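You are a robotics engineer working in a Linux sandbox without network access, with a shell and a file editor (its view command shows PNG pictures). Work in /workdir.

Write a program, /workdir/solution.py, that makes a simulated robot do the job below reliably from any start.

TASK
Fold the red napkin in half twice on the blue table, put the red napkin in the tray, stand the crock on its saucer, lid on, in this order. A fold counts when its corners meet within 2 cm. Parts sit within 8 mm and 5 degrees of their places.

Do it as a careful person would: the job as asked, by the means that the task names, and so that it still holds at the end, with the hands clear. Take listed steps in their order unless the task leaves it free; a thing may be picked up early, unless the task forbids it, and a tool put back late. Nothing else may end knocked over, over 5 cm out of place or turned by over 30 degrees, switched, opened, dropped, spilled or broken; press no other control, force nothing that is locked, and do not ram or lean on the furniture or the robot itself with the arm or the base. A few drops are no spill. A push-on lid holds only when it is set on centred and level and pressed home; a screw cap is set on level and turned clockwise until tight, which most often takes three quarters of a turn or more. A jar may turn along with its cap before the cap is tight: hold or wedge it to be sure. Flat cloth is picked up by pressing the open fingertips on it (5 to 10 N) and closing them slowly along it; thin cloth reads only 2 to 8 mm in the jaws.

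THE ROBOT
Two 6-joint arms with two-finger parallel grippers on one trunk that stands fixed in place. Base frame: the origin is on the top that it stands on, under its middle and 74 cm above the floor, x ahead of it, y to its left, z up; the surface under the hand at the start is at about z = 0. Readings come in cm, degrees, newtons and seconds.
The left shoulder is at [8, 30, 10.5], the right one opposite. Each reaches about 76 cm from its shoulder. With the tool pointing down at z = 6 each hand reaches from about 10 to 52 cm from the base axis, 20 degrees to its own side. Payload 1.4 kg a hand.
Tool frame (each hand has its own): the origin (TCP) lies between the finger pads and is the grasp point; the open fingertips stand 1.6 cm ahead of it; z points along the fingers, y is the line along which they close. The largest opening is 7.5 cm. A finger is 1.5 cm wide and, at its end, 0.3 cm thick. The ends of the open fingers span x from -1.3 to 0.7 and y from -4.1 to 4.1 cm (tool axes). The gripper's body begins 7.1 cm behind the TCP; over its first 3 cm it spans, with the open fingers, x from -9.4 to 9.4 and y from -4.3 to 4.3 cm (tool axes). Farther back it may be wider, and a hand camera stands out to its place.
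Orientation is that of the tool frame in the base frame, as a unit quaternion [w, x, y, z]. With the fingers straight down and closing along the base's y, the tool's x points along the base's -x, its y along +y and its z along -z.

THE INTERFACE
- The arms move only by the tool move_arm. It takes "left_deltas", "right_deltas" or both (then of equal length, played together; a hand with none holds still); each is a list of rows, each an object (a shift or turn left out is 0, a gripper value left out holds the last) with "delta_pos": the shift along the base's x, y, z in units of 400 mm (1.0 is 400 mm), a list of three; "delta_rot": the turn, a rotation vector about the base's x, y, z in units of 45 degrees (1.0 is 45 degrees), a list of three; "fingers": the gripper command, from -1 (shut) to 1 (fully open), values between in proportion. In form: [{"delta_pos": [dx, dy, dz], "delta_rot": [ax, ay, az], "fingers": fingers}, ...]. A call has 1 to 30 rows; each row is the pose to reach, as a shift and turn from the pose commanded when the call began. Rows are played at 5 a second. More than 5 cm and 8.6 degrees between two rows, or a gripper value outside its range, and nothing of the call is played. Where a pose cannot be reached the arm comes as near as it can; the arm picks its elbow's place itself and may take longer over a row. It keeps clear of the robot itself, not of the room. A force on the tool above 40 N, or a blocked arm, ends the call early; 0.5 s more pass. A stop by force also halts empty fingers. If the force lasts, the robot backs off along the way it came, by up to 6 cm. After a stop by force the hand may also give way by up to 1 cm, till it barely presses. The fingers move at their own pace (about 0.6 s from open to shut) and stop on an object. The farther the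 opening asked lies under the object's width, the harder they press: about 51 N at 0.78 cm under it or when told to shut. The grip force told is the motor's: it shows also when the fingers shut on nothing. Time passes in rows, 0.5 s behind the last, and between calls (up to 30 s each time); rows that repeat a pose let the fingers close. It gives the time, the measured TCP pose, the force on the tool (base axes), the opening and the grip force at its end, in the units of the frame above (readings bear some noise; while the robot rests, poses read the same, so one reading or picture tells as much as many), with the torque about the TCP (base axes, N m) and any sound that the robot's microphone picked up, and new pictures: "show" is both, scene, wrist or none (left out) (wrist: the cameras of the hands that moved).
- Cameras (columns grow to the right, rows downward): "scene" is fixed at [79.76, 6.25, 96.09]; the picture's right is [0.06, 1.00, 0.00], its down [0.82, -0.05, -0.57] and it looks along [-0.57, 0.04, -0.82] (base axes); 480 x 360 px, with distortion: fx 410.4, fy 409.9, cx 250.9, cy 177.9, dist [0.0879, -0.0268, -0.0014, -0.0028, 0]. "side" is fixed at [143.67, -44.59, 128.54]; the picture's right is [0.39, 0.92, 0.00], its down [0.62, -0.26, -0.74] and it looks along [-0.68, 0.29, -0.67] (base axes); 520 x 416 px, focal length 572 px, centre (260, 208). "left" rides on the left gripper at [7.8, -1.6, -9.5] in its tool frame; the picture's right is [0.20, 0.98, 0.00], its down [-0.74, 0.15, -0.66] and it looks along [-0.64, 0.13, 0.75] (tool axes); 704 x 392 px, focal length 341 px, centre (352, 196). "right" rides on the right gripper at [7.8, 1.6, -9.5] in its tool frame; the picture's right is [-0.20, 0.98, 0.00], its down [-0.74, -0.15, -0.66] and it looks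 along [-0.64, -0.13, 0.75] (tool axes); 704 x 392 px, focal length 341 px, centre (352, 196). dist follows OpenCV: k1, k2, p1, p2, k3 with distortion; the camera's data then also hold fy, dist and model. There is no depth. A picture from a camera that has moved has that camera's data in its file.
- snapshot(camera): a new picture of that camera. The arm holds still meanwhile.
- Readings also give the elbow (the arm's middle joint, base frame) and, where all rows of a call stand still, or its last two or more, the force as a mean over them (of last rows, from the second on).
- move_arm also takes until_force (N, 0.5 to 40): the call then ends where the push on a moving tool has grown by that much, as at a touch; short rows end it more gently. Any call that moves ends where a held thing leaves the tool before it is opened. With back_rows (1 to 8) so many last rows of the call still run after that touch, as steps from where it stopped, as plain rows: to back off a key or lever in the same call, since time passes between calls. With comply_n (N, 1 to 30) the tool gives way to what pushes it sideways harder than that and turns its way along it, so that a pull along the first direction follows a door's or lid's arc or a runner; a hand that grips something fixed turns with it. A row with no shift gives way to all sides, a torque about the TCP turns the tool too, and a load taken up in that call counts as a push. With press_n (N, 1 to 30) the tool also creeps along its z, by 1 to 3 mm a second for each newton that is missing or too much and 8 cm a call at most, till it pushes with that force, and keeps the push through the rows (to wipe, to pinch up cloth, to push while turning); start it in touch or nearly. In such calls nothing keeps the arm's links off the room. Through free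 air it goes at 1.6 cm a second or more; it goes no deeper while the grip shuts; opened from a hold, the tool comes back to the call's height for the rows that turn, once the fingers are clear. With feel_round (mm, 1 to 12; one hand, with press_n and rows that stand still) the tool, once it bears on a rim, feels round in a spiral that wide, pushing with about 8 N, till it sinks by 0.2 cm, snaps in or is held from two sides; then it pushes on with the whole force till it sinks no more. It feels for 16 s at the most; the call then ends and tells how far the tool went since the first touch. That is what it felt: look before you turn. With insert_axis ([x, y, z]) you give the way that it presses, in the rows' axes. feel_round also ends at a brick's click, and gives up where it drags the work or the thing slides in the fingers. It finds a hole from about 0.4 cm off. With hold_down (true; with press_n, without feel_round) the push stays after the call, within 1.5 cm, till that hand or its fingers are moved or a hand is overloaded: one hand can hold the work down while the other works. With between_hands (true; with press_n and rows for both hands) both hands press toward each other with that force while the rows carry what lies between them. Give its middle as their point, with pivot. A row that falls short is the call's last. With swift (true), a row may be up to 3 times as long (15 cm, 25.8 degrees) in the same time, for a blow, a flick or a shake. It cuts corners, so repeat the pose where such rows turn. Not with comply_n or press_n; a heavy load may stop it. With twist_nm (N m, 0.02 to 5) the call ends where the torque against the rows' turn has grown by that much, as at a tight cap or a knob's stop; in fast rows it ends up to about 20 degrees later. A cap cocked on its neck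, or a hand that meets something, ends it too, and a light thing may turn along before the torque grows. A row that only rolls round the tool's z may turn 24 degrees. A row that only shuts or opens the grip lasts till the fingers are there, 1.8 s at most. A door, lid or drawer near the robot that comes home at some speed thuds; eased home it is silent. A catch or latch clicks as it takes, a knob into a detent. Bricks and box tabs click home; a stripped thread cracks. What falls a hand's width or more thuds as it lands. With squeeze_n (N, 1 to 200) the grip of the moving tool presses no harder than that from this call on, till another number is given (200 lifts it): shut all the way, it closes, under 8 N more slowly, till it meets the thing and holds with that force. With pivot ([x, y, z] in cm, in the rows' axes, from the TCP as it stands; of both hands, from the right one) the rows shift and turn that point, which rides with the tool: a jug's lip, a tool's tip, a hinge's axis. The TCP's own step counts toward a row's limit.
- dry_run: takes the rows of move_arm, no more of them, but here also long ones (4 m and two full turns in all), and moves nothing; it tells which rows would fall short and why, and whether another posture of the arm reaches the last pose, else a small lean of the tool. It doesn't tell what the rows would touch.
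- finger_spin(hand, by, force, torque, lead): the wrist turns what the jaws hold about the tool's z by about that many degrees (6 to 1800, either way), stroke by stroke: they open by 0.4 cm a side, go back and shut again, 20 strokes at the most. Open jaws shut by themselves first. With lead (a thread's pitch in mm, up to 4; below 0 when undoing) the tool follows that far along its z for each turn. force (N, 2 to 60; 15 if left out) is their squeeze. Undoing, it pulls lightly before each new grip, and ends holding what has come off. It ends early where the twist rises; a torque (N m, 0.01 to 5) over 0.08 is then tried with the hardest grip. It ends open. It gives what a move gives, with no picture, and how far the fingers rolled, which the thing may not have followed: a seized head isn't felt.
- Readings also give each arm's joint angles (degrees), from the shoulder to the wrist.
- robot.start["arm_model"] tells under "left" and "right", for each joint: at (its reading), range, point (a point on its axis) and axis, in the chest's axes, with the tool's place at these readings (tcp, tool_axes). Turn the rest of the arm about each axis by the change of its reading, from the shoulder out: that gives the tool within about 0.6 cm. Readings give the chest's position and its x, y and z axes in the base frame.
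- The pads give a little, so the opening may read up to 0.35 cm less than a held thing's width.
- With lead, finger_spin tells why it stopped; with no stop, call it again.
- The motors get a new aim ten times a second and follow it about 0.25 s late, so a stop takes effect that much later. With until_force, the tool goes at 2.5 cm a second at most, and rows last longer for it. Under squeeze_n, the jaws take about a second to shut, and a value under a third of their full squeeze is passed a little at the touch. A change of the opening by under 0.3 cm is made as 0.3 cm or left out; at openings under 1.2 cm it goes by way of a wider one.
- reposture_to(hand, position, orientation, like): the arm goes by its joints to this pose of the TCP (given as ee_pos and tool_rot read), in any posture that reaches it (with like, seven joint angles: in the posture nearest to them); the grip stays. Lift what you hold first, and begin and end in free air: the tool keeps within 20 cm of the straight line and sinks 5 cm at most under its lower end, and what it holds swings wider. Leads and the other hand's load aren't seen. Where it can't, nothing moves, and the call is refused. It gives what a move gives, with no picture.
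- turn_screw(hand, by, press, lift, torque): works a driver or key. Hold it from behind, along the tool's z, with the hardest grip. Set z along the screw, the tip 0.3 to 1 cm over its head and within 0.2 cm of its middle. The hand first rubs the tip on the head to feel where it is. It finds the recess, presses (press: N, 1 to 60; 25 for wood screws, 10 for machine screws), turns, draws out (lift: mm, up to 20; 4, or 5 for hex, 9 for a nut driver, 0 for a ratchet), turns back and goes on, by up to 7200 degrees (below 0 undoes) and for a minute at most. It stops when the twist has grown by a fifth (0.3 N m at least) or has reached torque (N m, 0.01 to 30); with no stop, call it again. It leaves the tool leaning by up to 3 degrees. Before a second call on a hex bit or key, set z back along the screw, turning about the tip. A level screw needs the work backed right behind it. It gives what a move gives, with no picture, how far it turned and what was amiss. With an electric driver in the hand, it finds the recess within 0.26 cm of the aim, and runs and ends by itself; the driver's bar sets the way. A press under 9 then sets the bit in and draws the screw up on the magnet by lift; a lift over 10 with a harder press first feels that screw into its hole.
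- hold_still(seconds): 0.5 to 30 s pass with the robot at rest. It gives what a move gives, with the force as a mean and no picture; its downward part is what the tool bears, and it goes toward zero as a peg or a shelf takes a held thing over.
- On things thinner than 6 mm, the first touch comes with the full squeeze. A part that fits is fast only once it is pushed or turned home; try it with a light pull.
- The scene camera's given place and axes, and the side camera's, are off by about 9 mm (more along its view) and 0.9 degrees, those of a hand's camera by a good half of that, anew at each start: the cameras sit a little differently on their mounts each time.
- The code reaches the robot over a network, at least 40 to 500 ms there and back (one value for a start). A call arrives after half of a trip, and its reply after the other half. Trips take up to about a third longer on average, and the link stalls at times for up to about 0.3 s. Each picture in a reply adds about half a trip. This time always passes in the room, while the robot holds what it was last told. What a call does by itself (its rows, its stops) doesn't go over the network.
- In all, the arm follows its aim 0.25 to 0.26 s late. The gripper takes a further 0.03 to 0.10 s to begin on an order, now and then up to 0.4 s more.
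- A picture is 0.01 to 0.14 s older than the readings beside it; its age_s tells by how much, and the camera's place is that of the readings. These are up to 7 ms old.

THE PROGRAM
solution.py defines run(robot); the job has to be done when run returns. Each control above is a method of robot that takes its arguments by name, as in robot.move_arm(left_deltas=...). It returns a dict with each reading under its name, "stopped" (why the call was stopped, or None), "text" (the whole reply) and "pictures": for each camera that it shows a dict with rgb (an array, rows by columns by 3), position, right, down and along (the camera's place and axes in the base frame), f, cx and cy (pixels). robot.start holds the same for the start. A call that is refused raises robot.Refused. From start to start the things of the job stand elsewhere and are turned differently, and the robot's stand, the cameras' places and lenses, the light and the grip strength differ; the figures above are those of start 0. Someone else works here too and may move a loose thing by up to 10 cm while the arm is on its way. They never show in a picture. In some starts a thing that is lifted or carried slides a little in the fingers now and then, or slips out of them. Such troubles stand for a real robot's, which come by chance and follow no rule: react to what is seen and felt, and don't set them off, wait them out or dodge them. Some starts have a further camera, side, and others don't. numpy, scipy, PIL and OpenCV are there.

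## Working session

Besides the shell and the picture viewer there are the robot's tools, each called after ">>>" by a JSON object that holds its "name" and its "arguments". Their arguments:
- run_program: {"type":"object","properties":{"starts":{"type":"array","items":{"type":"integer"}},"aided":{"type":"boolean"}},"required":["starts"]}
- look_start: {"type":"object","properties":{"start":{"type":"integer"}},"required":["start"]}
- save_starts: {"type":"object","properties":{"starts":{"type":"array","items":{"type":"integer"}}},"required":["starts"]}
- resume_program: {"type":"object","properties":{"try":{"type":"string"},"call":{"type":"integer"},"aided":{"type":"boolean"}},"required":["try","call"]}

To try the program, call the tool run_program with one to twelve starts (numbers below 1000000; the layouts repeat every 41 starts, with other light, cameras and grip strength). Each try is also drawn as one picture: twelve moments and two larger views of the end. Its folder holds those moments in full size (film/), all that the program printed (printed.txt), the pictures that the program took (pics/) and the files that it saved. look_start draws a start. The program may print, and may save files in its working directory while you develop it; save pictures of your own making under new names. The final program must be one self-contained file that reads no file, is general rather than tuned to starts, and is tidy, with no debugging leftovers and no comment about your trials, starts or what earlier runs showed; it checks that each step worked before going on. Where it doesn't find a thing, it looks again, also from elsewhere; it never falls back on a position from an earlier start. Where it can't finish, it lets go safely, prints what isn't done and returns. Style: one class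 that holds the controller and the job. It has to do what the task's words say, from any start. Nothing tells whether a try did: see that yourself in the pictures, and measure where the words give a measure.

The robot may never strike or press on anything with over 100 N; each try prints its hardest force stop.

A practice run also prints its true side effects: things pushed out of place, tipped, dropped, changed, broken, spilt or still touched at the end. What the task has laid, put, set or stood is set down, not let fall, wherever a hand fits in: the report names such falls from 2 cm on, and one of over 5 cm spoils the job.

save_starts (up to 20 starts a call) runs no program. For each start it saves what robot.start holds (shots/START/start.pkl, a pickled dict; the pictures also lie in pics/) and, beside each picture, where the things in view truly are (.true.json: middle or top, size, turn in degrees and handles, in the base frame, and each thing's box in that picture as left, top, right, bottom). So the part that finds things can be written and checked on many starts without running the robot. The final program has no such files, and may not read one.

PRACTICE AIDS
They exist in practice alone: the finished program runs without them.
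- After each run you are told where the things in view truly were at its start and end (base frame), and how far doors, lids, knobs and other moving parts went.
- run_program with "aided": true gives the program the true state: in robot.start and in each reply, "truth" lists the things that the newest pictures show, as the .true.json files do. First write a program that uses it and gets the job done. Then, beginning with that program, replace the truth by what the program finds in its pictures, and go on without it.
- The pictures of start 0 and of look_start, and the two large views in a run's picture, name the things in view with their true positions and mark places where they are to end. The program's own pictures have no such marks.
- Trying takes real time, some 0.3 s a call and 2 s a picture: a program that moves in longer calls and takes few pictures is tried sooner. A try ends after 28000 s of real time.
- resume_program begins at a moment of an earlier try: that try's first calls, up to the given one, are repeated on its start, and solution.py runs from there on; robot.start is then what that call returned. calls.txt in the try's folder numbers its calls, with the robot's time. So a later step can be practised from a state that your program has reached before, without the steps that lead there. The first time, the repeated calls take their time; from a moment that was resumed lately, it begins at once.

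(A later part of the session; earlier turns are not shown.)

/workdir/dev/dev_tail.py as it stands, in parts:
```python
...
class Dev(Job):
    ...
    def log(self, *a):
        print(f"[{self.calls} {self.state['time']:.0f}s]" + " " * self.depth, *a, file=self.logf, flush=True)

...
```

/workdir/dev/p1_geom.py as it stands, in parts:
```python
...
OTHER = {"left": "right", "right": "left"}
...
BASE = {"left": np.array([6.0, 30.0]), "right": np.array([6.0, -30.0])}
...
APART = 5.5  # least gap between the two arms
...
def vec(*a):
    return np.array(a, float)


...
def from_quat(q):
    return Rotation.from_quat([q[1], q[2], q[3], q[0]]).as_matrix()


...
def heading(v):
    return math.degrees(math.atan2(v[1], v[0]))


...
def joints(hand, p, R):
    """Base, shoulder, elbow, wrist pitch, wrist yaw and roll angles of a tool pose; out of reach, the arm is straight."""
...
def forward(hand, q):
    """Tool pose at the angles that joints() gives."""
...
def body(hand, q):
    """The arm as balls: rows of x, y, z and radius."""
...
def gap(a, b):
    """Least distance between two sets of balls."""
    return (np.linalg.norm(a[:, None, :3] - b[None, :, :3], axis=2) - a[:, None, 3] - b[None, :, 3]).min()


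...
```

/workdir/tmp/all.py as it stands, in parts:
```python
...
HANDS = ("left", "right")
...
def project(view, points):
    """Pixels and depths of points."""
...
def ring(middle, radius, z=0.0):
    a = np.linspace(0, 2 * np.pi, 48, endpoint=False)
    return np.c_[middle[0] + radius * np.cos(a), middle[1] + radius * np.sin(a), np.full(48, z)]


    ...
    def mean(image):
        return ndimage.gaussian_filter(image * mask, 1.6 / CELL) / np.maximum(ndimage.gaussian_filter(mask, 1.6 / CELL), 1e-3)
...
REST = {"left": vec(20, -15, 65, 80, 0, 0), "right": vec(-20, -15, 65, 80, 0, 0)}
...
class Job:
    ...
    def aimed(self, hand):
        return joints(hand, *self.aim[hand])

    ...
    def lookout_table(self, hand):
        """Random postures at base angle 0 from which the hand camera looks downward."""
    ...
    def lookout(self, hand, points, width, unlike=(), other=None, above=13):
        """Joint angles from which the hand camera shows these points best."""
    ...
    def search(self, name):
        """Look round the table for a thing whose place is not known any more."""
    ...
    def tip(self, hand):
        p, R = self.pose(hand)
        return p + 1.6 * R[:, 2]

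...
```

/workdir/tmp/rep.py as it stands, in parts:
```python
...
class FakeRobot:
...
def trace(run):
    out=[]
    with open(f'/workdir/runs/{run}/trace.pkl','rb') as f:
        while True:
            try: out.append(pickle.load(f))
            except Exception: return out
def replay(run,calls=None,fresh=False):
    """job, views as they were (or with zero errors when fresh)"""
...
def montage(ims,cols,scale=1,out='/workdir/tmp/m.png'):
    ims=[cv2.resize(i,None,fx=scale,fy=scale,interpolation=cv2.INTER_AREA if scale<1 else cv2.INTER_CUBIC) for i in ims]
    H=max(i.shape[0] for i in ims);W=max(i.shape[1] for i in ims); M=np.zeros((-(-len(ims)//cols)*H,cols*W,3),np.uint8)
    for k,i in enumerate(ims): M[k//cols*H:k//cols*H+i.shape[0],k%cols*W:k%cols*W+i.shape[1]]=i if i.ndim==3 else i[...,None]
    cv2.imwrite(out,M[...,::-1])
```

View /workdir/tmp/m.png

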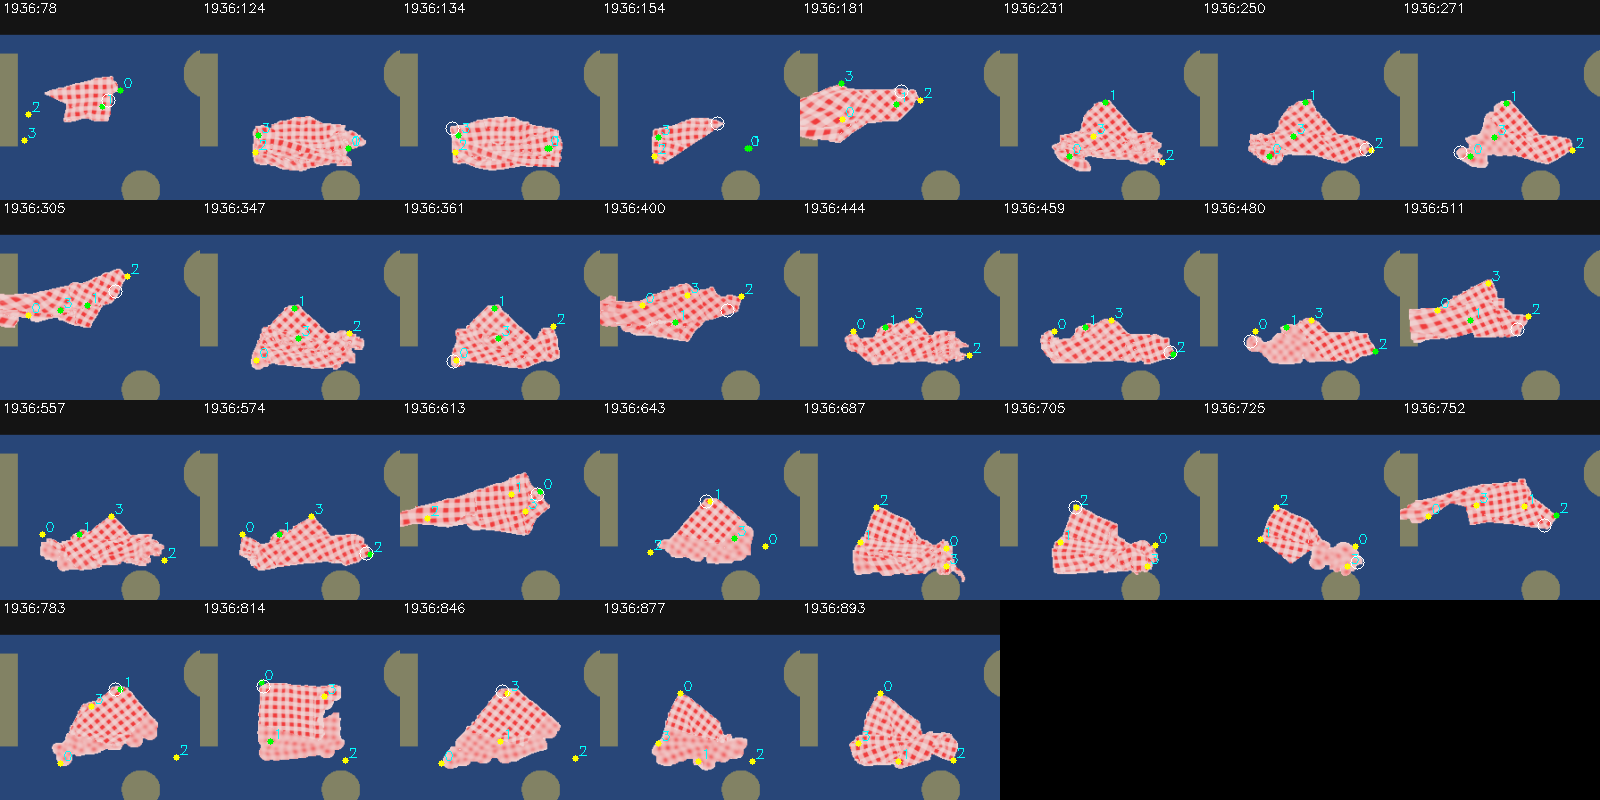

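```bash
cd /workdir; cat > tmp/lo.py <<'E'
import re,glob,sys,numpy as np,json
def arr(s): return np.array(json.loads(s))
for d in sorted(sum((glob.glob('runs/'+g) for g in sys.argv[1:]),[])):
    L=open(d+'/log.txt').read().split('\n'); out=[]; tips={}
    for i,l in enumerate(L):
        if '> draw_out' in l: out.append('\n   D'+l.split('s]')[0].split()[1])
        if '> fold_once' in l: out.append('FOLD'+l.split('s]')[0].split()[1])
        if '> take_side' in l and '> fold_once' not in ''.join(L[i-2:i]): out.append('S')
        if ' X spread' in l or ' X fold' in l: out.append('X')
        m=re.search(r'pinch (\w)\w* .* w (\S+) corner',l)
        if m and float(m[2])<=0.11: out.append('x')
        if '< lay_out' in l:
            span=float(l.split()[-1]); H=None; T={}
            for k in range(i+1,min(i+4,len(L))):
                if 'let_go' in L[k] and H is None:
                    T={h:arr(v) for h,v in re.findall(r"'(\w)\w*': '(\[.*?\])'",L[k])}; H=arr(re.search(r'\[\[.*?\]\]',L[k+1]).group(0))
            if H is None: continue
            s=''
            if len(T)==1:
                h=list(T)[0]; 
                z=[x for x in L[:i] if ' zone ' in x][-1]; ang=np.radians(float(z.split(']')[2].split()[0])); v=np.array([-np.sin(ang),np.cos(ang),0])
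                T['r' if h=='l' else 'l']=T[h]+(span-0.5)*v*(-1 if h=='l' else 1)
            for h in 'lr':
                D=np.linalg.norm(H-T[h],axis=1); o=np.argsort(D)
                s+=f"{o[0]}@{D[o[0]]:.0f}"+(f"+{o[1]}" if D[o[1]]<7 else '')+' '
                T[h+'i']=o[0]
            kind='dia' if (T['li']-T['ri'])%4==2 else 'adj'
            a=next((re.search(r'area (\d+)',x)[1] for x in L[i:i+8] if 'map area' in x),'?')
            out.append(f"[{kind} {s}s{span:.0f} A{a}]")
    print(d[5:8],d[-4:],' '.join(out))
E
python3 tmp/lo.py '069*' '061*'
```

```text
061 1878 
   D37 x [dia 1@3 3@2 s39 A478] [adj 0@0 3@0 s29 A708] S [adj 1@0 2@0 s31 A994] FOLD199 x x x X FOLD293 X 
   D447 [dia 0@2 2@2 s39 A202] [adj 3@0 2@2 s26 A579] S [adj 0@0 1@0 s30 A989] S [adj 0@1 1@2 s29 A1001] FOLD638
061 1887 
   D39 [dia 1@2 3@1 s41 A609] [adj 1@3 2@0 s30 A781] S x [adj 0@2 3@1 s30 A918] S [adj 0@1 3@2 s29 A942] S [adj 1@2 2@0 s31 A962] S [adj 1@1 2@1 s29 A953] FOLD394 X S x x [adj 0@1 3@1 s30 A961] FOLD546 x X FOLD670 
   D824 [dia 2@3 0@3 s40 A459]
061 1892 
   D58 [dia 1@2 3@2 s39 A543] x x [adj 0@1 3@2 s29 A700] S x [adj 1@2 2@1 s32 A983] FOLD254 
   D393 x x x [dia 2@3 0@4 s38 A359] [adj 1@0+3 0@2 s29 A288] [dia 2@2 0@3 s41 A339] [adj 1@1 0@2 s28 A361] 
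   D604 X 
   D664 [dia 2@1 0@2 s40 A406] [adj 3@1 0@2 s28 A642] S [adj 2@2 1@1 s30 A990] S [adj 2@0 1@2 s31 A998] S x
061 1893 
   D38 [dia 3@1 1@1 s39 A393] [adj 0@1 1@2 s27 A713] S [adj 3@1 2@1 s30 A969] S [adj 3@2 2@0 s30 A976] FOLD283 x X FOLD394 x x X FOLD546 X S [adj 0@1 1@2 s31 A990] S [adj 0@0 1@3 s31 A961] x [adj 3@2 2@2 s31 A748] S x x [adj 0@1 1@1 s30 A894] S [adj 3@1 2@1 s30 A967] FOLD881
061 1898 
   D31 [dia 2@1 0@5 s40 A569] [adj 3@0 0@4 s30 A469] [dia 2@1 0@6 s38 A291] [adj 1@3 0@5 s24 A367] 
   D175 [dia 0@3 2@2 s37 A463] [adj 3@2 2@2 s26 A654] 
   D303 [dia 0@2 2@2 s39 A516] [adj 1@1 2@3 s27 A776] S [adj 0@1 3@2 s31 A961] x [dia 0@10 2@1 s35 A528] [adj 3@2 2@3 s25 A652] X 
   D633 x x x [dia 2@1 0@4 s31 A244] [adj 3@4+2 0@6 s20 A416] [adj 1@3 0@4 s28 A550] [dia 2@0 0@3 s41 A230] 
   D836 [dia 0@2 2@2 s39 A303]
061 1903 
   D57 x [dia 2@1 0@1 s41 A331] [adj 2@1 1@1+3 s28 A351] [dia 2@1 0@5 s38 A420] [adj 2@1 3@2 s29 A684] S [adj 1@1 0@1 s29 A971] FOLD315 
   D451 x [dia 2@7 0@1+3 s29 A351] [dia 1@9 3@6 s28 A345] [dia 1@9 3@6 s26 A320] [adj 1@8 0@4 s28 A294] 
   D627 [dia 3@5 1@5+2 s32 A374] [dia 3@4 1@2 s34 A391] [dia 3@7 1@9 s27 A511] x [dia 3@7 1@4 s36 A452] 
   D804 [dia 1@0 3@2 s42 A496] [adj 1@1 0@2 s27 A646]
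061 1904 
   D40 [dia 1@1 3@5 s36 A468] [adj 1@1 0@1 s30 A658] S [adj 2@0 3@1 s31 A1034] S [adj 2@1 3@2 s28 A1022] [adj 1@4 0@1 s32 A729] S [adj 2@1 3@1 s29 A1027] S [adj 2@1 3@2 s31 A988] S x [adj 1@2 2@7 s32 A765] x x [dia 0@2 2@5+3 s30 A338] [dia 0@4 2@1 s35 A514] [dia 1@8 3@2 s29 A508] [dia 0@9 2@2 s36 A344] X 
   D770 [dia 0@3 2@2 s39 A382] [adj 0@4 3@2 s22 A688]
061 1905 
   D32 x [dia 3@1 1@1 s43 A522] [adj 2@0 1@2 s30 A664] S [adj 3@1 0@0 s31 A995] S [adj 3@1 0@1 s29 A979] [adj 2@2 1@1 s30 A665] x [dia 2@5 0@2 s37 A390] [adj 3@1 0@3 s30 A567] [adj 1@4 0@3 s30 A479] [adj 3@8 0@3 s35 A579] 
   D529 [dia 0@0 2@5 s41 A554] [adj 1@2 2@3 s33 A644] S [adj 0@1 3@1 s31 A1008] S x x [adj 0@3 3@1 s31 A942] X [adj 1@3 2@3+3 s28 A487] [dia 0@1 2@2 s39 A402] [adj 1@6 2@3 s26 A338] [adj 1@3+3 2@3 s24 A?]
061 1906 
   D71 [dia 2@0 0@1 s35 A439] [adj 1@3 0@1 s23 A748] S x X 
   D260 [dia 3@4 1@2 s39 A529] [adj 0@1 1@1 s29 A787] S [adj 3@1 2@1 s30 A986] FOLD454
061 1912 
   D28 x x x [dia 3@2 1@3 s39 A408] x [adj 2@2 1@2 s28 A732] x [adj 0@2 1@3 s25 A544] [adj 2@5 1@2 s28 A465] 
   D244 [dia 1@0 3@3 s35 A402] [adj 0@0+1 3@2 s26 A321] [dia 1@3 3@3 s36 A302] [adj 0@2 3@2 s26 A572] 
   D390 [dia 2@3 0@1 s40 A400] [adj 1@1+3 0@1 s26 A332] [dia 2@4 0@2 s40 A433] [adj 3@1 0@2 s27 A478] 
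   D532 [dia 2@1 0@2 s42 A509] [adj 3@1 0@1 s27 A669] S [adj 2@0 1@1 s31 A996] FOLD680 
   D880 x
061 1915 
   D30 x [dia 0@2 2@9 s39 A445] [adj 0@1 1@0 s27 A770] S [adj 3@2 2@2 s30 A995] FOLD244
061 1918 
   D32 [dia 2@4 0@1 s37 A408] [adj 2@2 1@1 s24 A489] [dia 2@4 0@2 s40 A388] [adj 2@2 3@1+1 s23 A288] 
   D215 [dia 2@2 0@2 s40 A489] [adj 2@3 1@1+3 s26 A314] [dia 2@3 0@4 s37 A384] [adj 2@3 1@3 s26 A655] 
   D372 [dia 2@1 0@1 s42 A393] [adj 2@1 3@3 s29 A772] S x [adj 1@2 0@0 s29 A940] S [adj 1@2 0@1 s28 A978] S x x [adj 2@1 3@1 s32 A952] S [adj 2@1 3@1 s29 A968] FOLD761 X 
   D894
069 1927 
   D38 x x [dia 3@5 1@2 s30 A391] 
   D171 [dia 1@3 3@3 s38 A652] [adj 2@1 3@3 s24 A790] S x [adj 1@1 0@1 s29 A987] FOLD364 x
069 1930 
   D38
069 1933 
   D74 [dia 1@3 3@3 s38 A429] x [adj 0@1 3@3 s26 A540] [dia 1@2 3@3 s36 A515] x [adj 2@6 3@3 s29 A423] 
   D358 [dia 1@3 3@5 s40 A598] x [adj 2@1 3@5 s30 A566] [dia 1@7 3@6 s32 A345] 
   D531 x [dia 3@2 1@3 s38 A512] x [adj 0@2 1@3+2 s25 A425] [dia 3@4 1@3 s35 A408] [adj 0@2 1@4 s28 A444] S [adj 3@2 2@1 s29 A678] S [adj 0@1 1@0 s28 A?]
069 1934 
   D38 [dia 3@1 1@6 s39 A652] [adj 0@1 1@6 s31 A705] S [adj 3@0 2@3 s28 A980] FOLD230 
   D395 [dia 3@1 1@4 s40 A603] [adj 2@2 1@4 s30 A647] S [adj 3@2 0@4 s26 A978] FOLD574 x 
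   D758 [dia 3@2 1@3 s38 A606] [adj 0@1 1@1 s30 A637] S [adj 3@0 2@1 s29 A?]
069 1936 
   D31 x [adj 2@1+3 1@2+0 s27 A354] 
   D134 x [dia 0@6 2@5 s31 A331] 
   D250 x [dia 0@3 2@4 s28 A359] 
   D361 [dia 0@4 2@3 s33 A290] 
   D459 x [dia 0@3 2@4 s31 A310] 
   D574 [dia 2@1 0@1 s37 A310] [adj 1@2 0@1+3 s26 A362] 
   D705 x [dia 0@6 2@4 s38 A359] [adj 1@2 2@4 s23 A459] [dia 0@0 2@4 s38 A426] [adj 3@2 2@4 s29 A323] 
   D893
069 1939 
   D35 [dia 2@1 0@4 s39 A482] [adj 3@0 0@3 s26 A513] 
   D146 [dia 0@2 2@4 s39 A524] [adj 3@1 2@3 s23 A584] S [adj 0@2 1@3 s25 A875] S [adj 3@1 2@1 s30 A977] S [adj 3@1 2@2 s30 A987] FOLD423
069 1940 
   D38 [dia 2@2 0@4 s40 A395] x [adj 1@1 0@3 s22 A690] S [adj 2@1 3@2 s30 A991] FOLD254 X S x X 
   D368 [dia 1@4 3@1 s37 A519] [adj 2@1 3@3 s24 A848] S x [adj 1@1 0@1 s29 A994] FOLD572 X 
   D817 [dia 2@5 0@3 s38 A563]
069 1945 
   D39 [dia 1@3 3@6 s35 A449] [adj 1@3 0@0 s26 A257] 
   D164 [dia 1@6 3@1 s39 A408] [adj 1@5 2@0 s24 A696] S [adj 0@1 3@1 s29 A968] S [adj 0@1 3@1 s32 A990] S [adj 1@1 2@2 s31 A995] S [adj 1@1 2@2 s31 A984] FOLD549 
   D732 [dia 0@3 2@3 s40 A496] [adj 0@2 3@1 s24 A700] S [adj 1@2 2@3 s26 A?]
069 1946 
   D34 x [adj 0@2 3@6 s19 A267] 
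   D151 [dia 3@1 1@4 s39 A553] [adj 2@2 1@4 s23 A558] S [adj 3@1 0@1 s27 A828] x [adj 2@2+3 1@5+0 s24 A292] 
   D412 [dia 0@2 2@5 s39 A448] [adj 1@1 2@5 s25 A481] x [dia 0@2 2@4 s39 A502] [adj 3@2 2@2+1 s29 A356] 
   D628 [dia 2@1 0@7 s35 A494] [adj 1@1 0@4 s28 A223] 
   D754 [dia 0@4 2@4 s37 A455] [adj 1@1 2@3+3 s26 A391] 
   D874
069 1947 
   D65 [dia 2@1 0@6 s40 A373] [adj 1@2 0@6 s29 A566] S [adj 2@0 3@1 s30 A967] FOLD258 
   D429 x [dia 2@2 0@3 s38 A350] [adj 1@1 0@1+3 s28 A350] 
   D564 x [dia 0@2 2@3 s35 A405] [adj 1@2 2@4 s27 A357] 
   D698 [dia 2@1 0@5 s39 A262] [adj 3@4 0@5 s22 A304] 
   D815 [dia 2@1 0@4 s38 A291]
069 1951 
   D30 [dia 3@3 1@1 s40 A389] [adj 3@3 2@1 s29 A725] S [adj 0@2 1@0 s29 A983] FOLD236 
   D448 X 
   D503 [dia 0@6 2@1 s38 A433] [adj 0@4 1@0 s23 A367] 
   D617 x X 
   D700 [adj 2@3 3@5 s28 A501] 
   D782 [dia 0@6 2@3 s35 A456] [adj 0@6 1@4 s26 A684] S
069 1955 
   D36 [dia 3@1 1@1 s36 A510] [adj 0@1 1@1 s27 A881] S x [adj 3@2 2@2 s29 A985] FOLD268 
   D442 [dia 3@2 1@4 s39 A604] [adj 2@2 1@5 s25 A806] S [adj 3@2 0@0 s31 A986] FOLD666 
   D826 [dia 3@3 1@6 s38 A753]
```

```bash
cd /workdir; rm -f tmp/m.png; timeout 200 python3 tmp/sh.py 10 160 069_1933:145-360 069_1939:90-147 069_1945:90-165 069_1946:470-520 069_1946:690-755 069_1947:620-816 069_1951:560-618 061_1898:70-176 061_1912:440-533 061_1918:70-216 061_1892:560-605
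```

```text
(no output)
```

View /workdir/tmp/m.png

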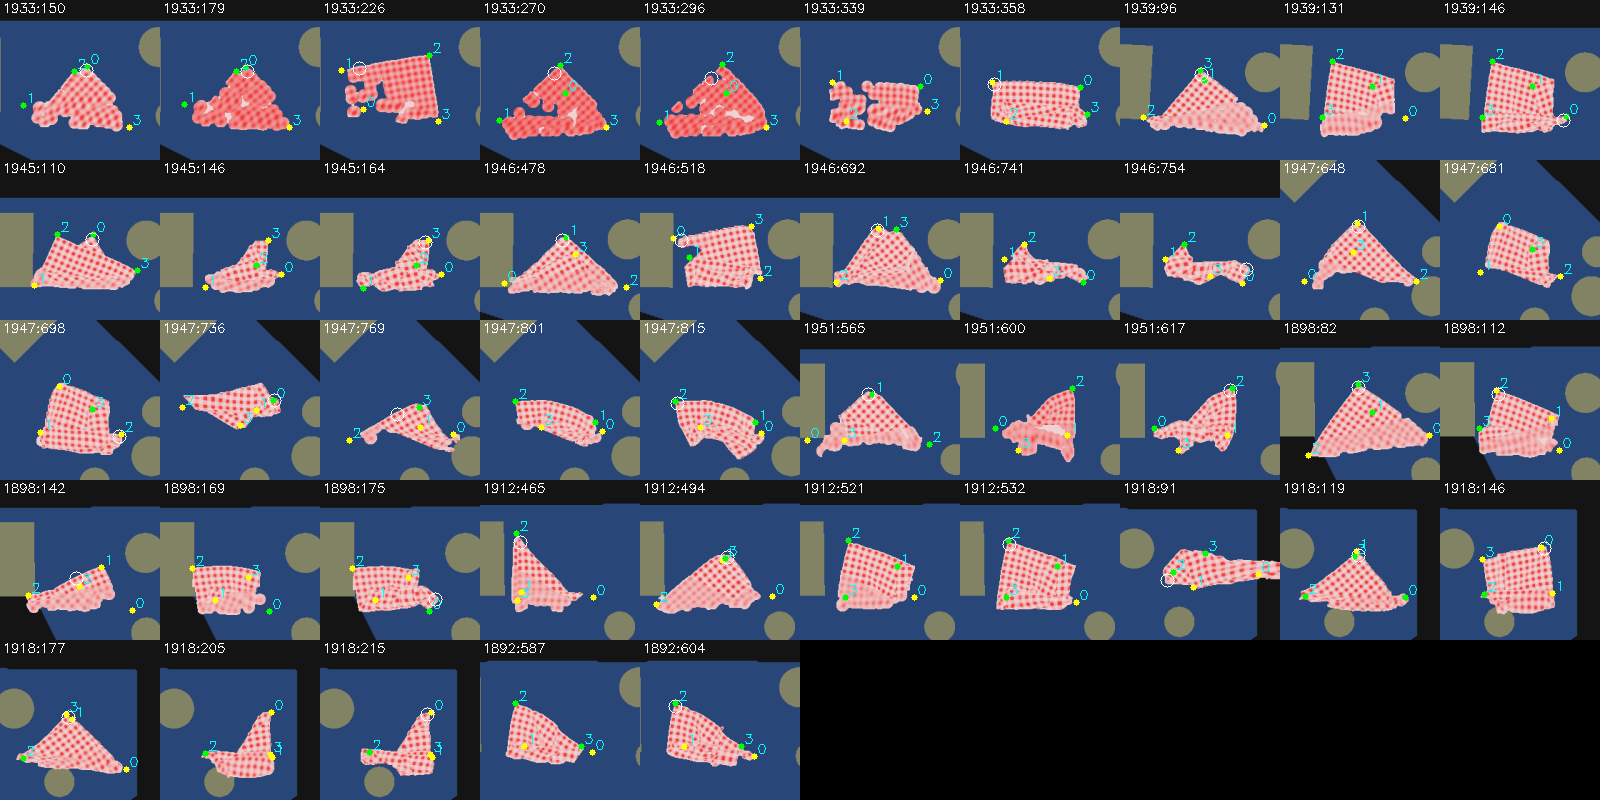

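```bash
cd /workdir; cat tmp/k1.py; grep -n "map area" runs/069_start1933/log.txt | sed -n '5,8p' | cut -c1-60;  grep -n "map area" runs/069_start1946/log.txt | grep " 518s\| 534s" | cut -c1-60; grep "< lay_out" runs/069_start1933/log.txt runs/069_start1946/log.txt | head -12
```

```text
exec(open('/workdir/tmp/rep.py').read())
import re
for a in sys.argv[1:]:
    run,lo,hi=a.split(':'); run=glob.glob(f'/workdir/runs/{run[:3]}_start{run[4:]}')[0].split('/')[-1]
    print(run)
    for t in trace(run):
        if t[0]=='move' and int(lo)<=t[1]<=int(hi):
            s=t[3]; n=[x for x in s.get('truth',[]) if x['name']=='red napkin']
            h=min(HANDS,key=lambda h:s[h+'_ee_pos'][2]); R=from_quat(s[h+'_tool_rot'])
            print(t[1],f"{s['time']:.0f}",h[0],np.round(vec(*s[h+'_ee_pos'])+1.6*R[:,2],1),'y',np.round(R[:,1],1),'w',s[h+'_width'],'Fz',s[h+'_force'][2],n and n[0]['own_corners'])
43:[138 226s]   map area 540 box [[35.3, 48.8], [13.7, 49.2]
50:[163 270s]   map area 515 box [[16.0, 51.6], [5.6, 44.6],
55:[181 296s]   map area 543 box [[17.1, 50.6], [4.8, 44.4],
62:[206 339s]   map area 423 box [[30.7, 48.1], [14.4, 48.1]
95:[284 518s]   map area 481 box [[32.3, 31.7], [15.6, 27.8]
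101:[296 534s]   map area 519 box [[31.6, 32.6], [16.2, 32.6
runs/069_start1933/log.txt:[78 137s]   < lay_out 37.96
runs/069_start1933/log.txt:[123 209s]   < lay_out 25.89
runs/069_start1933/log.txt:[151 256s]   < lay_out 35.55
runs/069_start1933/log.txt:[194 326s]   < lay_out 28.79
runs/069_start1933/log.txt:[245 422s]   < lay_out 40.21
runs/069_start1933/log.txt:[274 470s]   < lay_out 30.21
runs/069_start1933/log.txt:[299 513s]   < lay_out 31.58
runs/069_start1933/log.txt:[355 613s]   < lay_out 38.03
runs/069_start1933/log.txt:[397 683s]   < lay_out 25.01
runs/069_start1933/log.txt:[427 731s]   < lay_out 35.15
runs/069_start1933/log.txt:[452 774s]   < lay_out 28.23
runs/069_start1933/log.txt:[487 837s]  < lay_out 28.54
```

```bash
cd /workdir; cat dev/p2_vision.py | sed -n 1,120p
```

```text
# ---------------------------------------------------------------- cameras and colours

CAMERA_AT = {"left": vec(7.83, -1.6, -9.5), "right": vec(7.83, 1.6, -9.5)}
CAMERA_AXES = {"left": np.array([[0.203, 0.979, 0], [-0.739, 0.153, -0.656], [-0.642, 0.133, 0.755]]),
               "right": np.array([[-0.203, 0.979, 0], [-0.739, -0.153, -0.656], [-0.642, -0.133, 0.755]])}
HAND_LENS = {"f": 340.7, "fy": 340.7, "cx": 352.0, "cy": 196.0, "dist": None}
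FINGER = np.array([[0.6, 0, 1.7], [0.6, 0.4, 1.7], [-0.7, 0, 1.7], [0.6, 2.9, -5.9], [0.6, 0, -7.1],
                   [0.6, 2.9, -7.1], [-7, 0, -7.1], [-7, 2.9, -7.1]])


def project(view, points):
    """Pixels and depths of points."""
    d = (np.asarray(points, float) - view["at"]) @ view["axes"].T
    depth = d[..., 2]
    x, y = d[..., 0] / np.maximum(depth, 0.5), d[..., 1] / np.maximum(depth, 0.5)
    if view["dist"] is not None:
        k1, k2, p1, p2, k3 = view["dist"]
        r2 = np.minimum(x * x + y * y, 1.5)
        k = 1 + r2 * (k1 + r2 * (k2 + r2 * k3))
        x, y = x * k + 2 * p1 * x * y + p2 * (r2 + 2 * x * x), y * k + p1 * (r2 + 2 * y * y) + 2 * p2 * x * y
    return np.stack([view["cx"] + view["f"] * x, view["cy"] + view["fy"] * y], -1), depth


def sample(image, uv, fill=0):
    uv = np.clip(np.asarray(uv, np.float32) - 0.5, -9, 9999)
    if uv.ndim == 2:
        return sample(image, uv[None] + 0.5, fill)[0]
    return cv2.remap(image, uv[..., 0], uv[..., 1], cv2.INTER_LINEAR, borderValue=(fill,) * 4)


def plane(origin, step, shape, z):
    """Points of a level grid; rows run along x and columns along y."""
    i, j = np.indices(shape)
    return np.dstack([origin[0] + i * step, origin[1] + j * step, np.full(shape, float(z))])


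def unhidden(at, axes, width, margin):
    """Pixels of a hand camera (placed in the tool frame) that the fingers leave free."""
    free = np.ones((392, 704), np.uint8)
    for side in (-1, 1):
        uv = project(dict(HAND_LENS, at=at, axes=axes), (FINGER + [0, width / 2, 0]) * [1, side, 1])[0]
        cv2.fillConvexPoly(free, cv2.convexHull(uv.astype(np.int32)), 0)
    free[335:, 150:570] = 0
    return cv2.erode(free, np.ones((2 * margin + 1,) * 2, np.uint8))


def log_colours(rgb):
    """Log red/green, log blue/green and log brightness."""
    log = np.log(cv2.GaussianBlur(rgb.astype(np.float32), (0, 0), 0.6) + 4)
    return np.dstack([log[..., 0] - log[..., 1], log[..., 2] - log[..., 1], log[..., 1]])


def blueness(colour):
    return colour[..., 1] - colour[..., 0]


def bluest(colours):
    """The colour of the bluest large part of a picture."""
    coarse = colours[::3, ::3]
    lit = coarse[coarse[..., 2] >= min(4.0, np.median(coarse[..., 2]))]
    return np.median(lit[blueness(lit) > np.percentile(blueness(lit), 95) - 0.15], axis=0)


def step_up(x, lo, hi):
    return np.clip((x - lo) / (hi - lo), 0, 1)


def materials(t):
    """How much each pixel looks like each material, by its log colour less the table's."""
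    a, b, light = t[..., 0], t[..., 1], t[..., 2]
    redness, warmth = a + 1.3 * b, a - b
    lit = step_up(light, -1.5, -1.1)
    return {"table": step_up(-warmth, -0.22, -0.12) * step_up(light, -0.9, -0.6),
            "clay": step_up(a, 0.45, 0.58) * step_up(-b, 0.28, 0.38) * step_up(-redness, -0.45, -0.3) * lit,
            "rust": step_up(a, 0.32, 0.45) * step_up(-b, 0.15, 0.25) * step_up(-redness, -0.5, -0.35) * lit,
            "wood": step_up(-b, 0.3, 0.4) * step_up(a, 0.24, 0.3) * step_up(-a, -0.6, -0.5) * step_up(light, -0.8, -0.5),
            "cream": step_up(-b, 0.08, 0.15) * step_up(b, -0.42, -0.35) * step_up(-a, -0.36, -0.3) * step_up(light, -0.1, 0.15),
            "glaze": step_up(-b, 0.15, 0.22) * step_up(b, -0.48, -0.4) * step_up(-a, -0.42, -0.35) * lit,
            "red": step_up(redness, 0.25, 0.45) * step_up(a, 0.45, 0.6) * step_up(light + a, -1.1, -0.7)}


# ---------------------------------------------------------------- the tray and the crockery

SIZES = {"saucer": (7.0, 1.6), "lid": (5.4, 4.0), "crock": (5.3, 6.5)}  # radius and height
RIMS = {"saucer": (7.0, 1.5), "lid": (5.4, 1.2), "crock": (4.75, 6.5)}  # the same of the edge that is measured
# Of a grasp: how far aside and how high it lies, its depth past the TCP, the opening before and the least after it.
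GRASPS = {"crock": (5.0, 5.3, 0.3, 3.2, 0.1), "lid": (0.0, 3.4, 0.7, 5.0, 0.8)}
WELL, SEAT = 0.5, 5.7  # height of the crock's foot on the saucer, and of the lid's foot over the crock's
TRAY = (12.5, 2.0)  # mean half side and height of its rim
STUFF = {"saucer": "cream", "lid": "clay", "crock": "glaze", "tray": "wood"}  # what lies inside that edge
MAP_ORIGIN, MAP_STEP, MAP_SHAPE = (-12.0, -100.0), 0.5, (200, 400)


def ring(middle, radius, z=0.0):
    a = np.linspace(0, 2 * np.pi, 48, endpoint=False)
    return np.c_[middle[0] + radius * np.cos(a), middle[1] + radius * np.sin(a), np.full(48, z)]


def outline(name, place):
    """Points round a thing's rim; place is its foot's x, y and z or, of the tray, x, y, turn and excess length."""
    if name in RIMS:
        return ring(place, RIMS[name][0], place[2] + RIMS[name][1])
    s = np.linspace(-0.85, 0.85, 16)
    one = np.ones(16)
    rim = np.vstack([np.c_[one, s], np.c_[-s, one], np.c_[-one, -s], np.c_[s, -one]])
    rim = rim * (TRAY[0] + vec(1, -1) * place[3])
    return np.c_[rim, np.full(64, TRAY[1])] @ turn(UP, place[2]).T + vec(place[0], place[1], 0)


def overhead(view, kinds, z):
    """Material maps of a picture, drawn on the level at height z; zero where it shows nothing."""
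    points = plane(MAP_ORIGIN, MAP_STEP, MAP_SHAPE, z)
    uv, depth = project(view, points)
    steep = (view["at"][2] - z) / np.linalg.norm(points - view["at"], axis=2)
    seen = sample(view["free"].astype(np.float32), uv) * (depth > 3) * (steep > 0.35)
    return [(sample(view["is"][k], uv) * seen).astype(np.float32) for k in kinds]
```

```bash
cd /workdir; cat > tmp/vw.py <<'E'
# vw.py RUN:c0:c1 ... : raw pictures with true corners, and cloth evidence
exec(open('/workdir/tmp/rep.py').read())
ims=[]
for a in sys.argv[2:]:
    run,lo,hi=a.split(':'); run=f'{run[:3]}_start{run[4:]}'
    tr=[t for t in trace(run) if t[0]=='view']
    first={n:[t[1] for t in tr if t[2]==n][:5] for n in ('left','right','scene','side')}
    j,V=replay(run,set(sum(first.values(),[]))|set(range(int(lo),int(hi)+1)))
    for v in V:
        if int(lo)<=v['call']<=int(hi) and v['name'] in HANDS:
            im=v['rgb'].copy(); t=v['tints']
            for i,c in enumerate(v['truth']['red napkin']['own_corners']):
                uv=project(v,np.array([c]))[0][0]; cv2.circle(im,tuple(int(x) for x in uv),5,(0,255,0),2)
            cv2.putText(im,f"{run[9:]} {v['call']} {v['name']}",(5,20),0,.6,(255,255,0),2)
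            k=np.dstack([v['is']['red']*255,255*((t[...,0]-t[...,1]>0.2)&(t[...,1]>-0.29)&(t[...,2]>-1.5)),255*(t[...,2]>-1.0)]).astype(np.uint8)
            ims+= [im,k]
montage(ims,int(sys.argv[1]),0.56)
E
rm -f tmp/m.png; timeout 250 python3 tmp/vw.py 4 069_1933:128:138 069_1946:274:284
```

```text
(no output)
```

View /workdir/tmp/m.png

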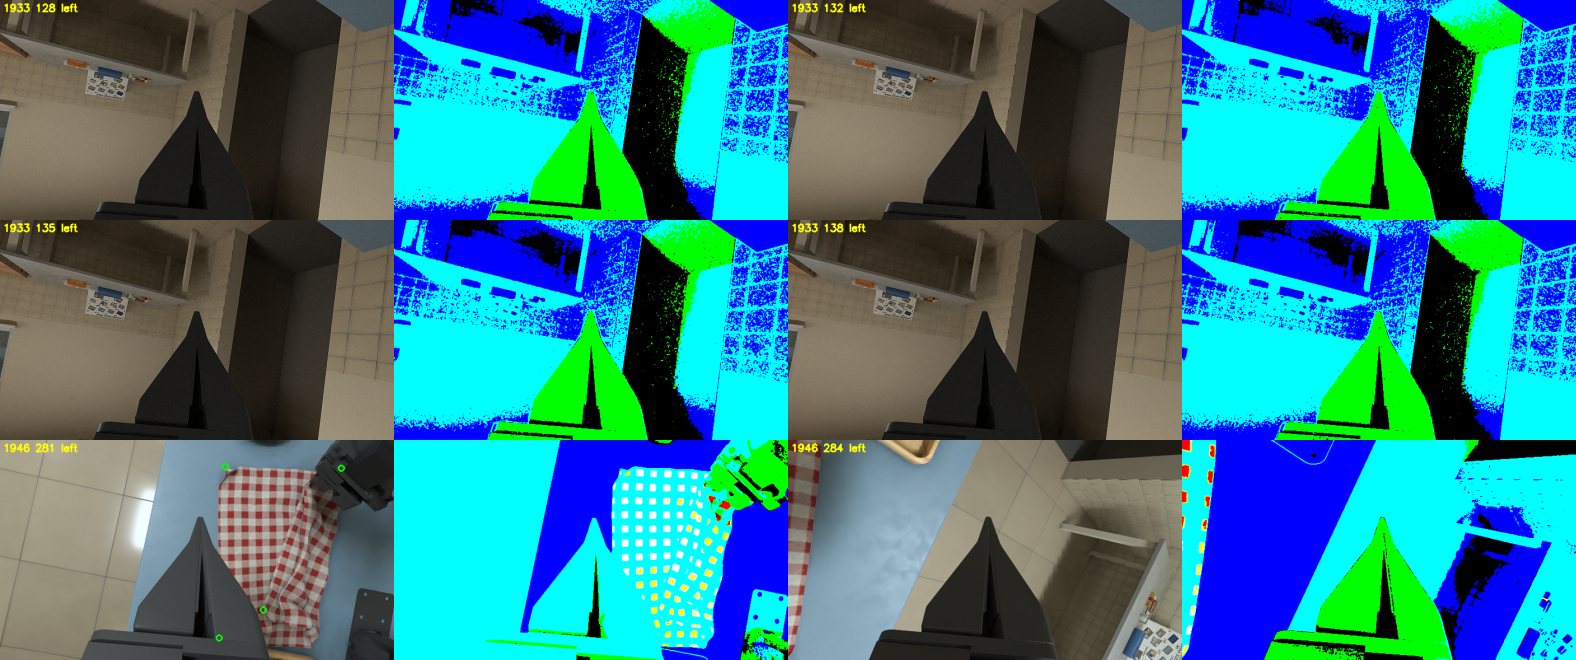

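```bash
cd /workdir; cat dev/p1_geom.py | sed -n 60,200p; cat > tmp/lk.py <<'E'
exec(open('/workdir/tmp/rep.py').read())
for d in sorted(sum((glob.glob('runs/'+g) for g in sys.argv[1:]),[])):
    T=[t for t in trace(d[5:]) if t[0]=='view' and t[2] in HANDS and t[1]>21]
    bad=[t[1] for t in T if np.abs(joints(t[2],vec(*t[4][t[2]+'_ee_pos']),from_quat(t[4][t[2]+'_tool_rot']))-REST[t[2]]).max()<4]
    print(d[5:],len(T),bad)
E
timeout 200 python3 tmp/lk.py '061*' '069*'
```

```text
def tool(yaw, lean=0.0):
    """Tool frame turned by yaw about the vertical, its fingers leaning toward that heading."""
    return turn(UP, yaw) @ turn((0, -1, 0), lean) @ DOWN


def dipped(R, low):
    """The tool tilted so that its finger toward a level vector is the lower one, by as many degrees as that is long."""
    return turn(np.cross(UP, R[:, 1]), low[:2] @ R[:2, 1]) @ R


def aligned(x, z):
    """The tool frame with this x whose fingers point as nearly as can be along z."""
    x = unit(x)
    z = unit(z - (z @ x) * x)
    return np.column_stack([x, np.cross(z, x), z])


def joints(hand, p, R):
    """Base, shoulder, elbow, wrist pitch, wrist yaw and roll angles of a tool pose; out of reach, the arm is straight."""
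    x, z = R[:, 0], R[:, 2]
    w = p - 4.4 * x - 16.63 * z
    az = math.atan2(w[1] - BASE[hand][1], w[0] - BASE[hand][0])
    rad, lat = vec(math.cos(az), math.sin(az), 0), vec(-math.sin(az), math.cos(az), 0)
    pitch = math.atan2(z @ rad, z[2]) % (2 * math.pi)
    r = math.hypot(*(w[:2] - BASE[hand])) - 2.0 - 7.4 * math.sin(pitch)
    h = w[2] - 10.5 - 7.4 * math.cos(pitch)
    bend = math.acos(max(-1.0, min(1.0, (r * r + h * h - 26.4 ** 2 - 25.22 ** 2) / (2 * 26.4 * 25.22))))
    shoulder = math.atan2(r, h) - math.atan2(25.22 * math.sin(bend), 26.4 + 25.22 * math.cos(bend))
    elbow = bend + math.radians(13.76)
    x0 = math.cos(pitch) * rad - math.sin(pitch) * UP
    roll = math.atan2(x @ np.cross(z, x0), x @ x0)
    return np.degrees([az, shoulder, elbow, pitch - shoulder - elbow, math.asin(np.clip(z @ lat, -1, 1)), roll])


def forward(hand, q):
    """Tool pose at the angles that joints() gives."""
    az, shoulder, elbow, wrist, side, roll = np.radians(q)
    rad, lat = vec(math.cos(az), math.sin(az), 0), vec(-math.sin(az), math.cos(az), 0)
    link = lambda a: math.sin(a) * rad + math.cos(a) * UP
    pitch = shoulder + elbow + wrist
    w = vec(*BASE[hand], 10.5) + 2 * rad + 26.4 * link(shoulder)
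    w = w + 25.22 * link(shoulder + elbow - math.radians(13.76)) + 7.4 * link(pitch)
    z = math.cos(side) * link(pitch) + math.sin(side) * lat
    x0 = link(pitch + math.pi / 2)
    x = math.cos(roll) * x0 + math.sin(roll) * np.cross(z, x0)
    return w + 4.4 * x + 16.63 * z, np.column_stack([x, np.cross(z, x), z])


def slack(q):
    """Degrees between joint angles and their nearest limit."""
    return min(140 - abs(q[0]), q[1] + 35, 112 - q[1], q[2] - 30, 170 - q[2],
               87 - abs(q[3]), 85 - abs(q[4]), 117 - abs(q[5]))


def body(hand, q):
    """The arm as balls: rows of x, y, z and radius."""
    az, shoulder, elbow = np.radians(q[:3])
    rad = vec(math.cos(az), math.sin(az), 0)
    link = lambda a: math.sin(a) * rad + math.cos(a) * UP
    s = vec(*BASE[hand], 10.5) + 2 * rad
    e = s + 26.4 * link(shoulder)
    w = e + 25.22 * link(shoulder + elbow - math.radians(13.76))
    p, R = forward(hand, q)
    arm = [s, (s + e) / 2, e, (2 * e + w) / 3, (e + 2 * w) / 3, w]
    return np.vstack([np.c_[arm, [5.5] * 5 + [6.6]], np.c_[p + GRIPPER[:, :3] @ R.T, GRIPPER[:, 3]]])


def gap(a, b):
    """Least distance between two sets of balls."""
    return (np.linalg.norm(a[:, None, :3] - b[None, :, :3], axis=2) - a[:, None, 3] - b[None, :, 3]).min()


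def unhindered(hand, q):
    """Whether the arm, in this posture, keeps off its own base and the robot's pole."""
    balls = body(hand, q)
    return gap(balls[7:], np.vstack([balls[:2], [*BASE[hand], 4, 5]])) > 0.6 and gap(balls[2:], POLE) > 3.5
061_start1878 82 [23, 129, 132]
061_start1887 84 []
061_start1892 79 [122, 124, 126]
061_start1893 80 []
061_start1898 63 []
061_start1903 68 []
061_start1904 66 []
061_start1905 68 []
061_start1906 69 []
061_start1912 63 []
061_start1915 55 []
061_start1918 67 []
069_start1927 50 []
069_start1930 2 []
069_start1933 78 [83, 86, 88, 90, 103, 106, 108, 110, 128, 132, 135, 138, 156, 159, 161, 163, 174, 177, 179, 181, 199, 202, 204, 206, 279, 282, 284, 286, 360, 363, 365, 367, 378, 381, 383, 385, 403, 407, 410, 413, 432, 435, 437, 439, 457, 460, 462, 464, 493]
069_start1934 75 [282]
069_start1936 80 []
069_start1939 64 [87]
069_start1940 56 []
069_start1945 62 []
069_start1946 64 [90]
069_start1947 70 []
069_start1951 74 []
069_start1955 76 [339]
```

```bash
cd /workdir; sed -n 1,58p dev/p1_geom.py | grep -n "APART\|GRIPPER\|POLE\|BASE"; cat > tmp/lk2.py <<'E'
exec(open('/workdir/tmp/rep.py').read())
for a in sys.argv[1:]:
    run,call=a.split(':'); run=f'{run[:3]}_start{run[4:]}'; call=int(call); T=trace(run)
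    mv=[t for t in T if t[0]=='move' and t[1]<call-1][-1]; vw=[t for t in T if t[0]=='view' and t[1]==call][0]; Z=[t for t in T if t[0]=='zone'][0][2]
    j=Job(FakeRobot(mv[3]|{'pictures':{}})); j.errors=vw[5]; j.places=vw[6]; j.__dict__.update(Z); j.aim={h:forward(h,q) for h,q in mv[2].items()}
    h=vw[2]; o=OTHER[h]
    print(a,h,'aim',j.aimed(h),j.tip(h),'other',j.aimed(o),j.tip(o),'gap now',gap(body(h,j.aimed(h)),body(o,j.aimed(o))),'rest gap',gap(body(h,REST[h]),body(o,j.aimed(o))))
    pts=ring(j.at(6,0,0,j.far),15,0.3); q=j.lookout(h,pts,0.0); print('  ->',q, [round(gap(body(h,w),body(o,j.aimed(o))),1) for w in np.linspace(q,j.aimed(h),7)])
    qs,at,axes,height=j.lookout_table(h); az0=heading(pts.mean(0)[:2]-BASE[h])
    for d in range(-30,61,10):
        g=np.array([gap(body(h,x+vec(az0+d,0,0,0,0,0)),body(o,j.aimed(o))) for x in qs[::6]]); print('   az',round(az0+d),(g>APART+1).mean().round(2),end='')
    print()
E
timeout 200 python3 tmp/lk2.py 069_1933:83 069_1933:128 061_1892:122 061_1878:129
```

```text
14:BASE = {"left": np.array([6.0, 30.0]), "right": np.array([6.0, -30.0])}
16:GRIPPER = np.array([[-4.4, 0, -16.6, 6.6], [-4.4, 0, -10, 6.6], [3, 0, -12, 3], [9, 0, -11.5, 3],
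18:APART = 5.5  # least gap between the two arms
19:POLE = np.array([[0, 0, z, 5.0] for z in range(0, 80, 8)])
069_1933:83 left aim [ 58.9  -14.74 112.29  66.07  -6.82  25.89] [19.59 49.11 11.93] other [75.28 51.07 47.39 79.19  0.03  9.81] [17.57 13.31  3.7 ] gap now 5.866656555492844 rest gap 6.0287917612783435
  -> [ 20. -15.  65.  80.   0.   0.] [np.float64(6.0), np.float64(6.2), np.float64(6.5), np.float64(6.3), np.float64(6.2), np.float64(6.0), np.float64(5.9)]
   az -30 0.0   az -20 0.0   az -10 0.0   az 0 0.0   az 10 0.0   az 20 0.0   az 30 0.0   az 40 0.51   az 50 0.56   az 60 0.6
069_1933:128 left aim [ 46.46 -11.59 113.96  71.21  -3.92  13.78] [21.06 43.49 10.43] other [74.69 48.72 55.82 58.09  0.18  9.24] [19.44 19.27  1.39] gap now 5.370233167916576 rest gap 4.497409377771659
  -> [ 20. -15.  65.  80.   0.   0.] [np.float64(4.5), np.float64(4.6), np.float64(4.8), np.float64(4.9), np.float64(5.1), np.float64(5.2), np.float64(5.4)]
   az -30 0.0   az -20 0.0   az -10 0.0   az 0 0.0   az 10 0.0   az 20 0.0   az 30 0.0   az 40 0.0   az 50 0.0   az 60 0.0
061_1892:122 left aim [ 48.83 -15.74 116.23  66.71  -4.37  15.98] [36.6  34.16 37.31] other [74.17 44.58 63.13 54.84  0.29  8.81] [19.28 17.64  1.29] gap now 6.497510534442911 rest gap 5.53228421939737
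  -> [ 20. -15.  65.  80.   0.   0.] [np.float64(5.5), np.float64(5.7), np.float64(5.8), np.float64(6.0), np.float64(6.2), np.float64(6.3), np.float64(6.5)]
   az -30 0.0   az -20 0.0   az -10 0.0   az 0 0.0   az 10 0.0   az 20 0.0   az 30 0.0   az 40 0.0   az 50 0.99   az 60 0.91
061_1878:129 left aim [ 20. -15.  65.  80.   0.  -0.] [31.59 39.57 37.51] other [ 70.72  40.55  89.71  11.35  17.1  -23.72] [20.13 21.5   4.16] gap now 6.020089153317228 rest gap 6.020089153317228
  -> [ 20. -15.  65.  80.   0.   0.] [np.float64(6.0), np.float64(6.0), np.float64(6.0), np.float64(6.0), np.float64(6.0), np.float64(6.0), np.float64(6.0)]
   az -60 0.0   az -50 0.0   az -40 0.0   az -30 0.0   az -20 0.0   az -10 0.0   az 0 0.0   az 10 0.0   az 20 0.0   az 30 0.0
```

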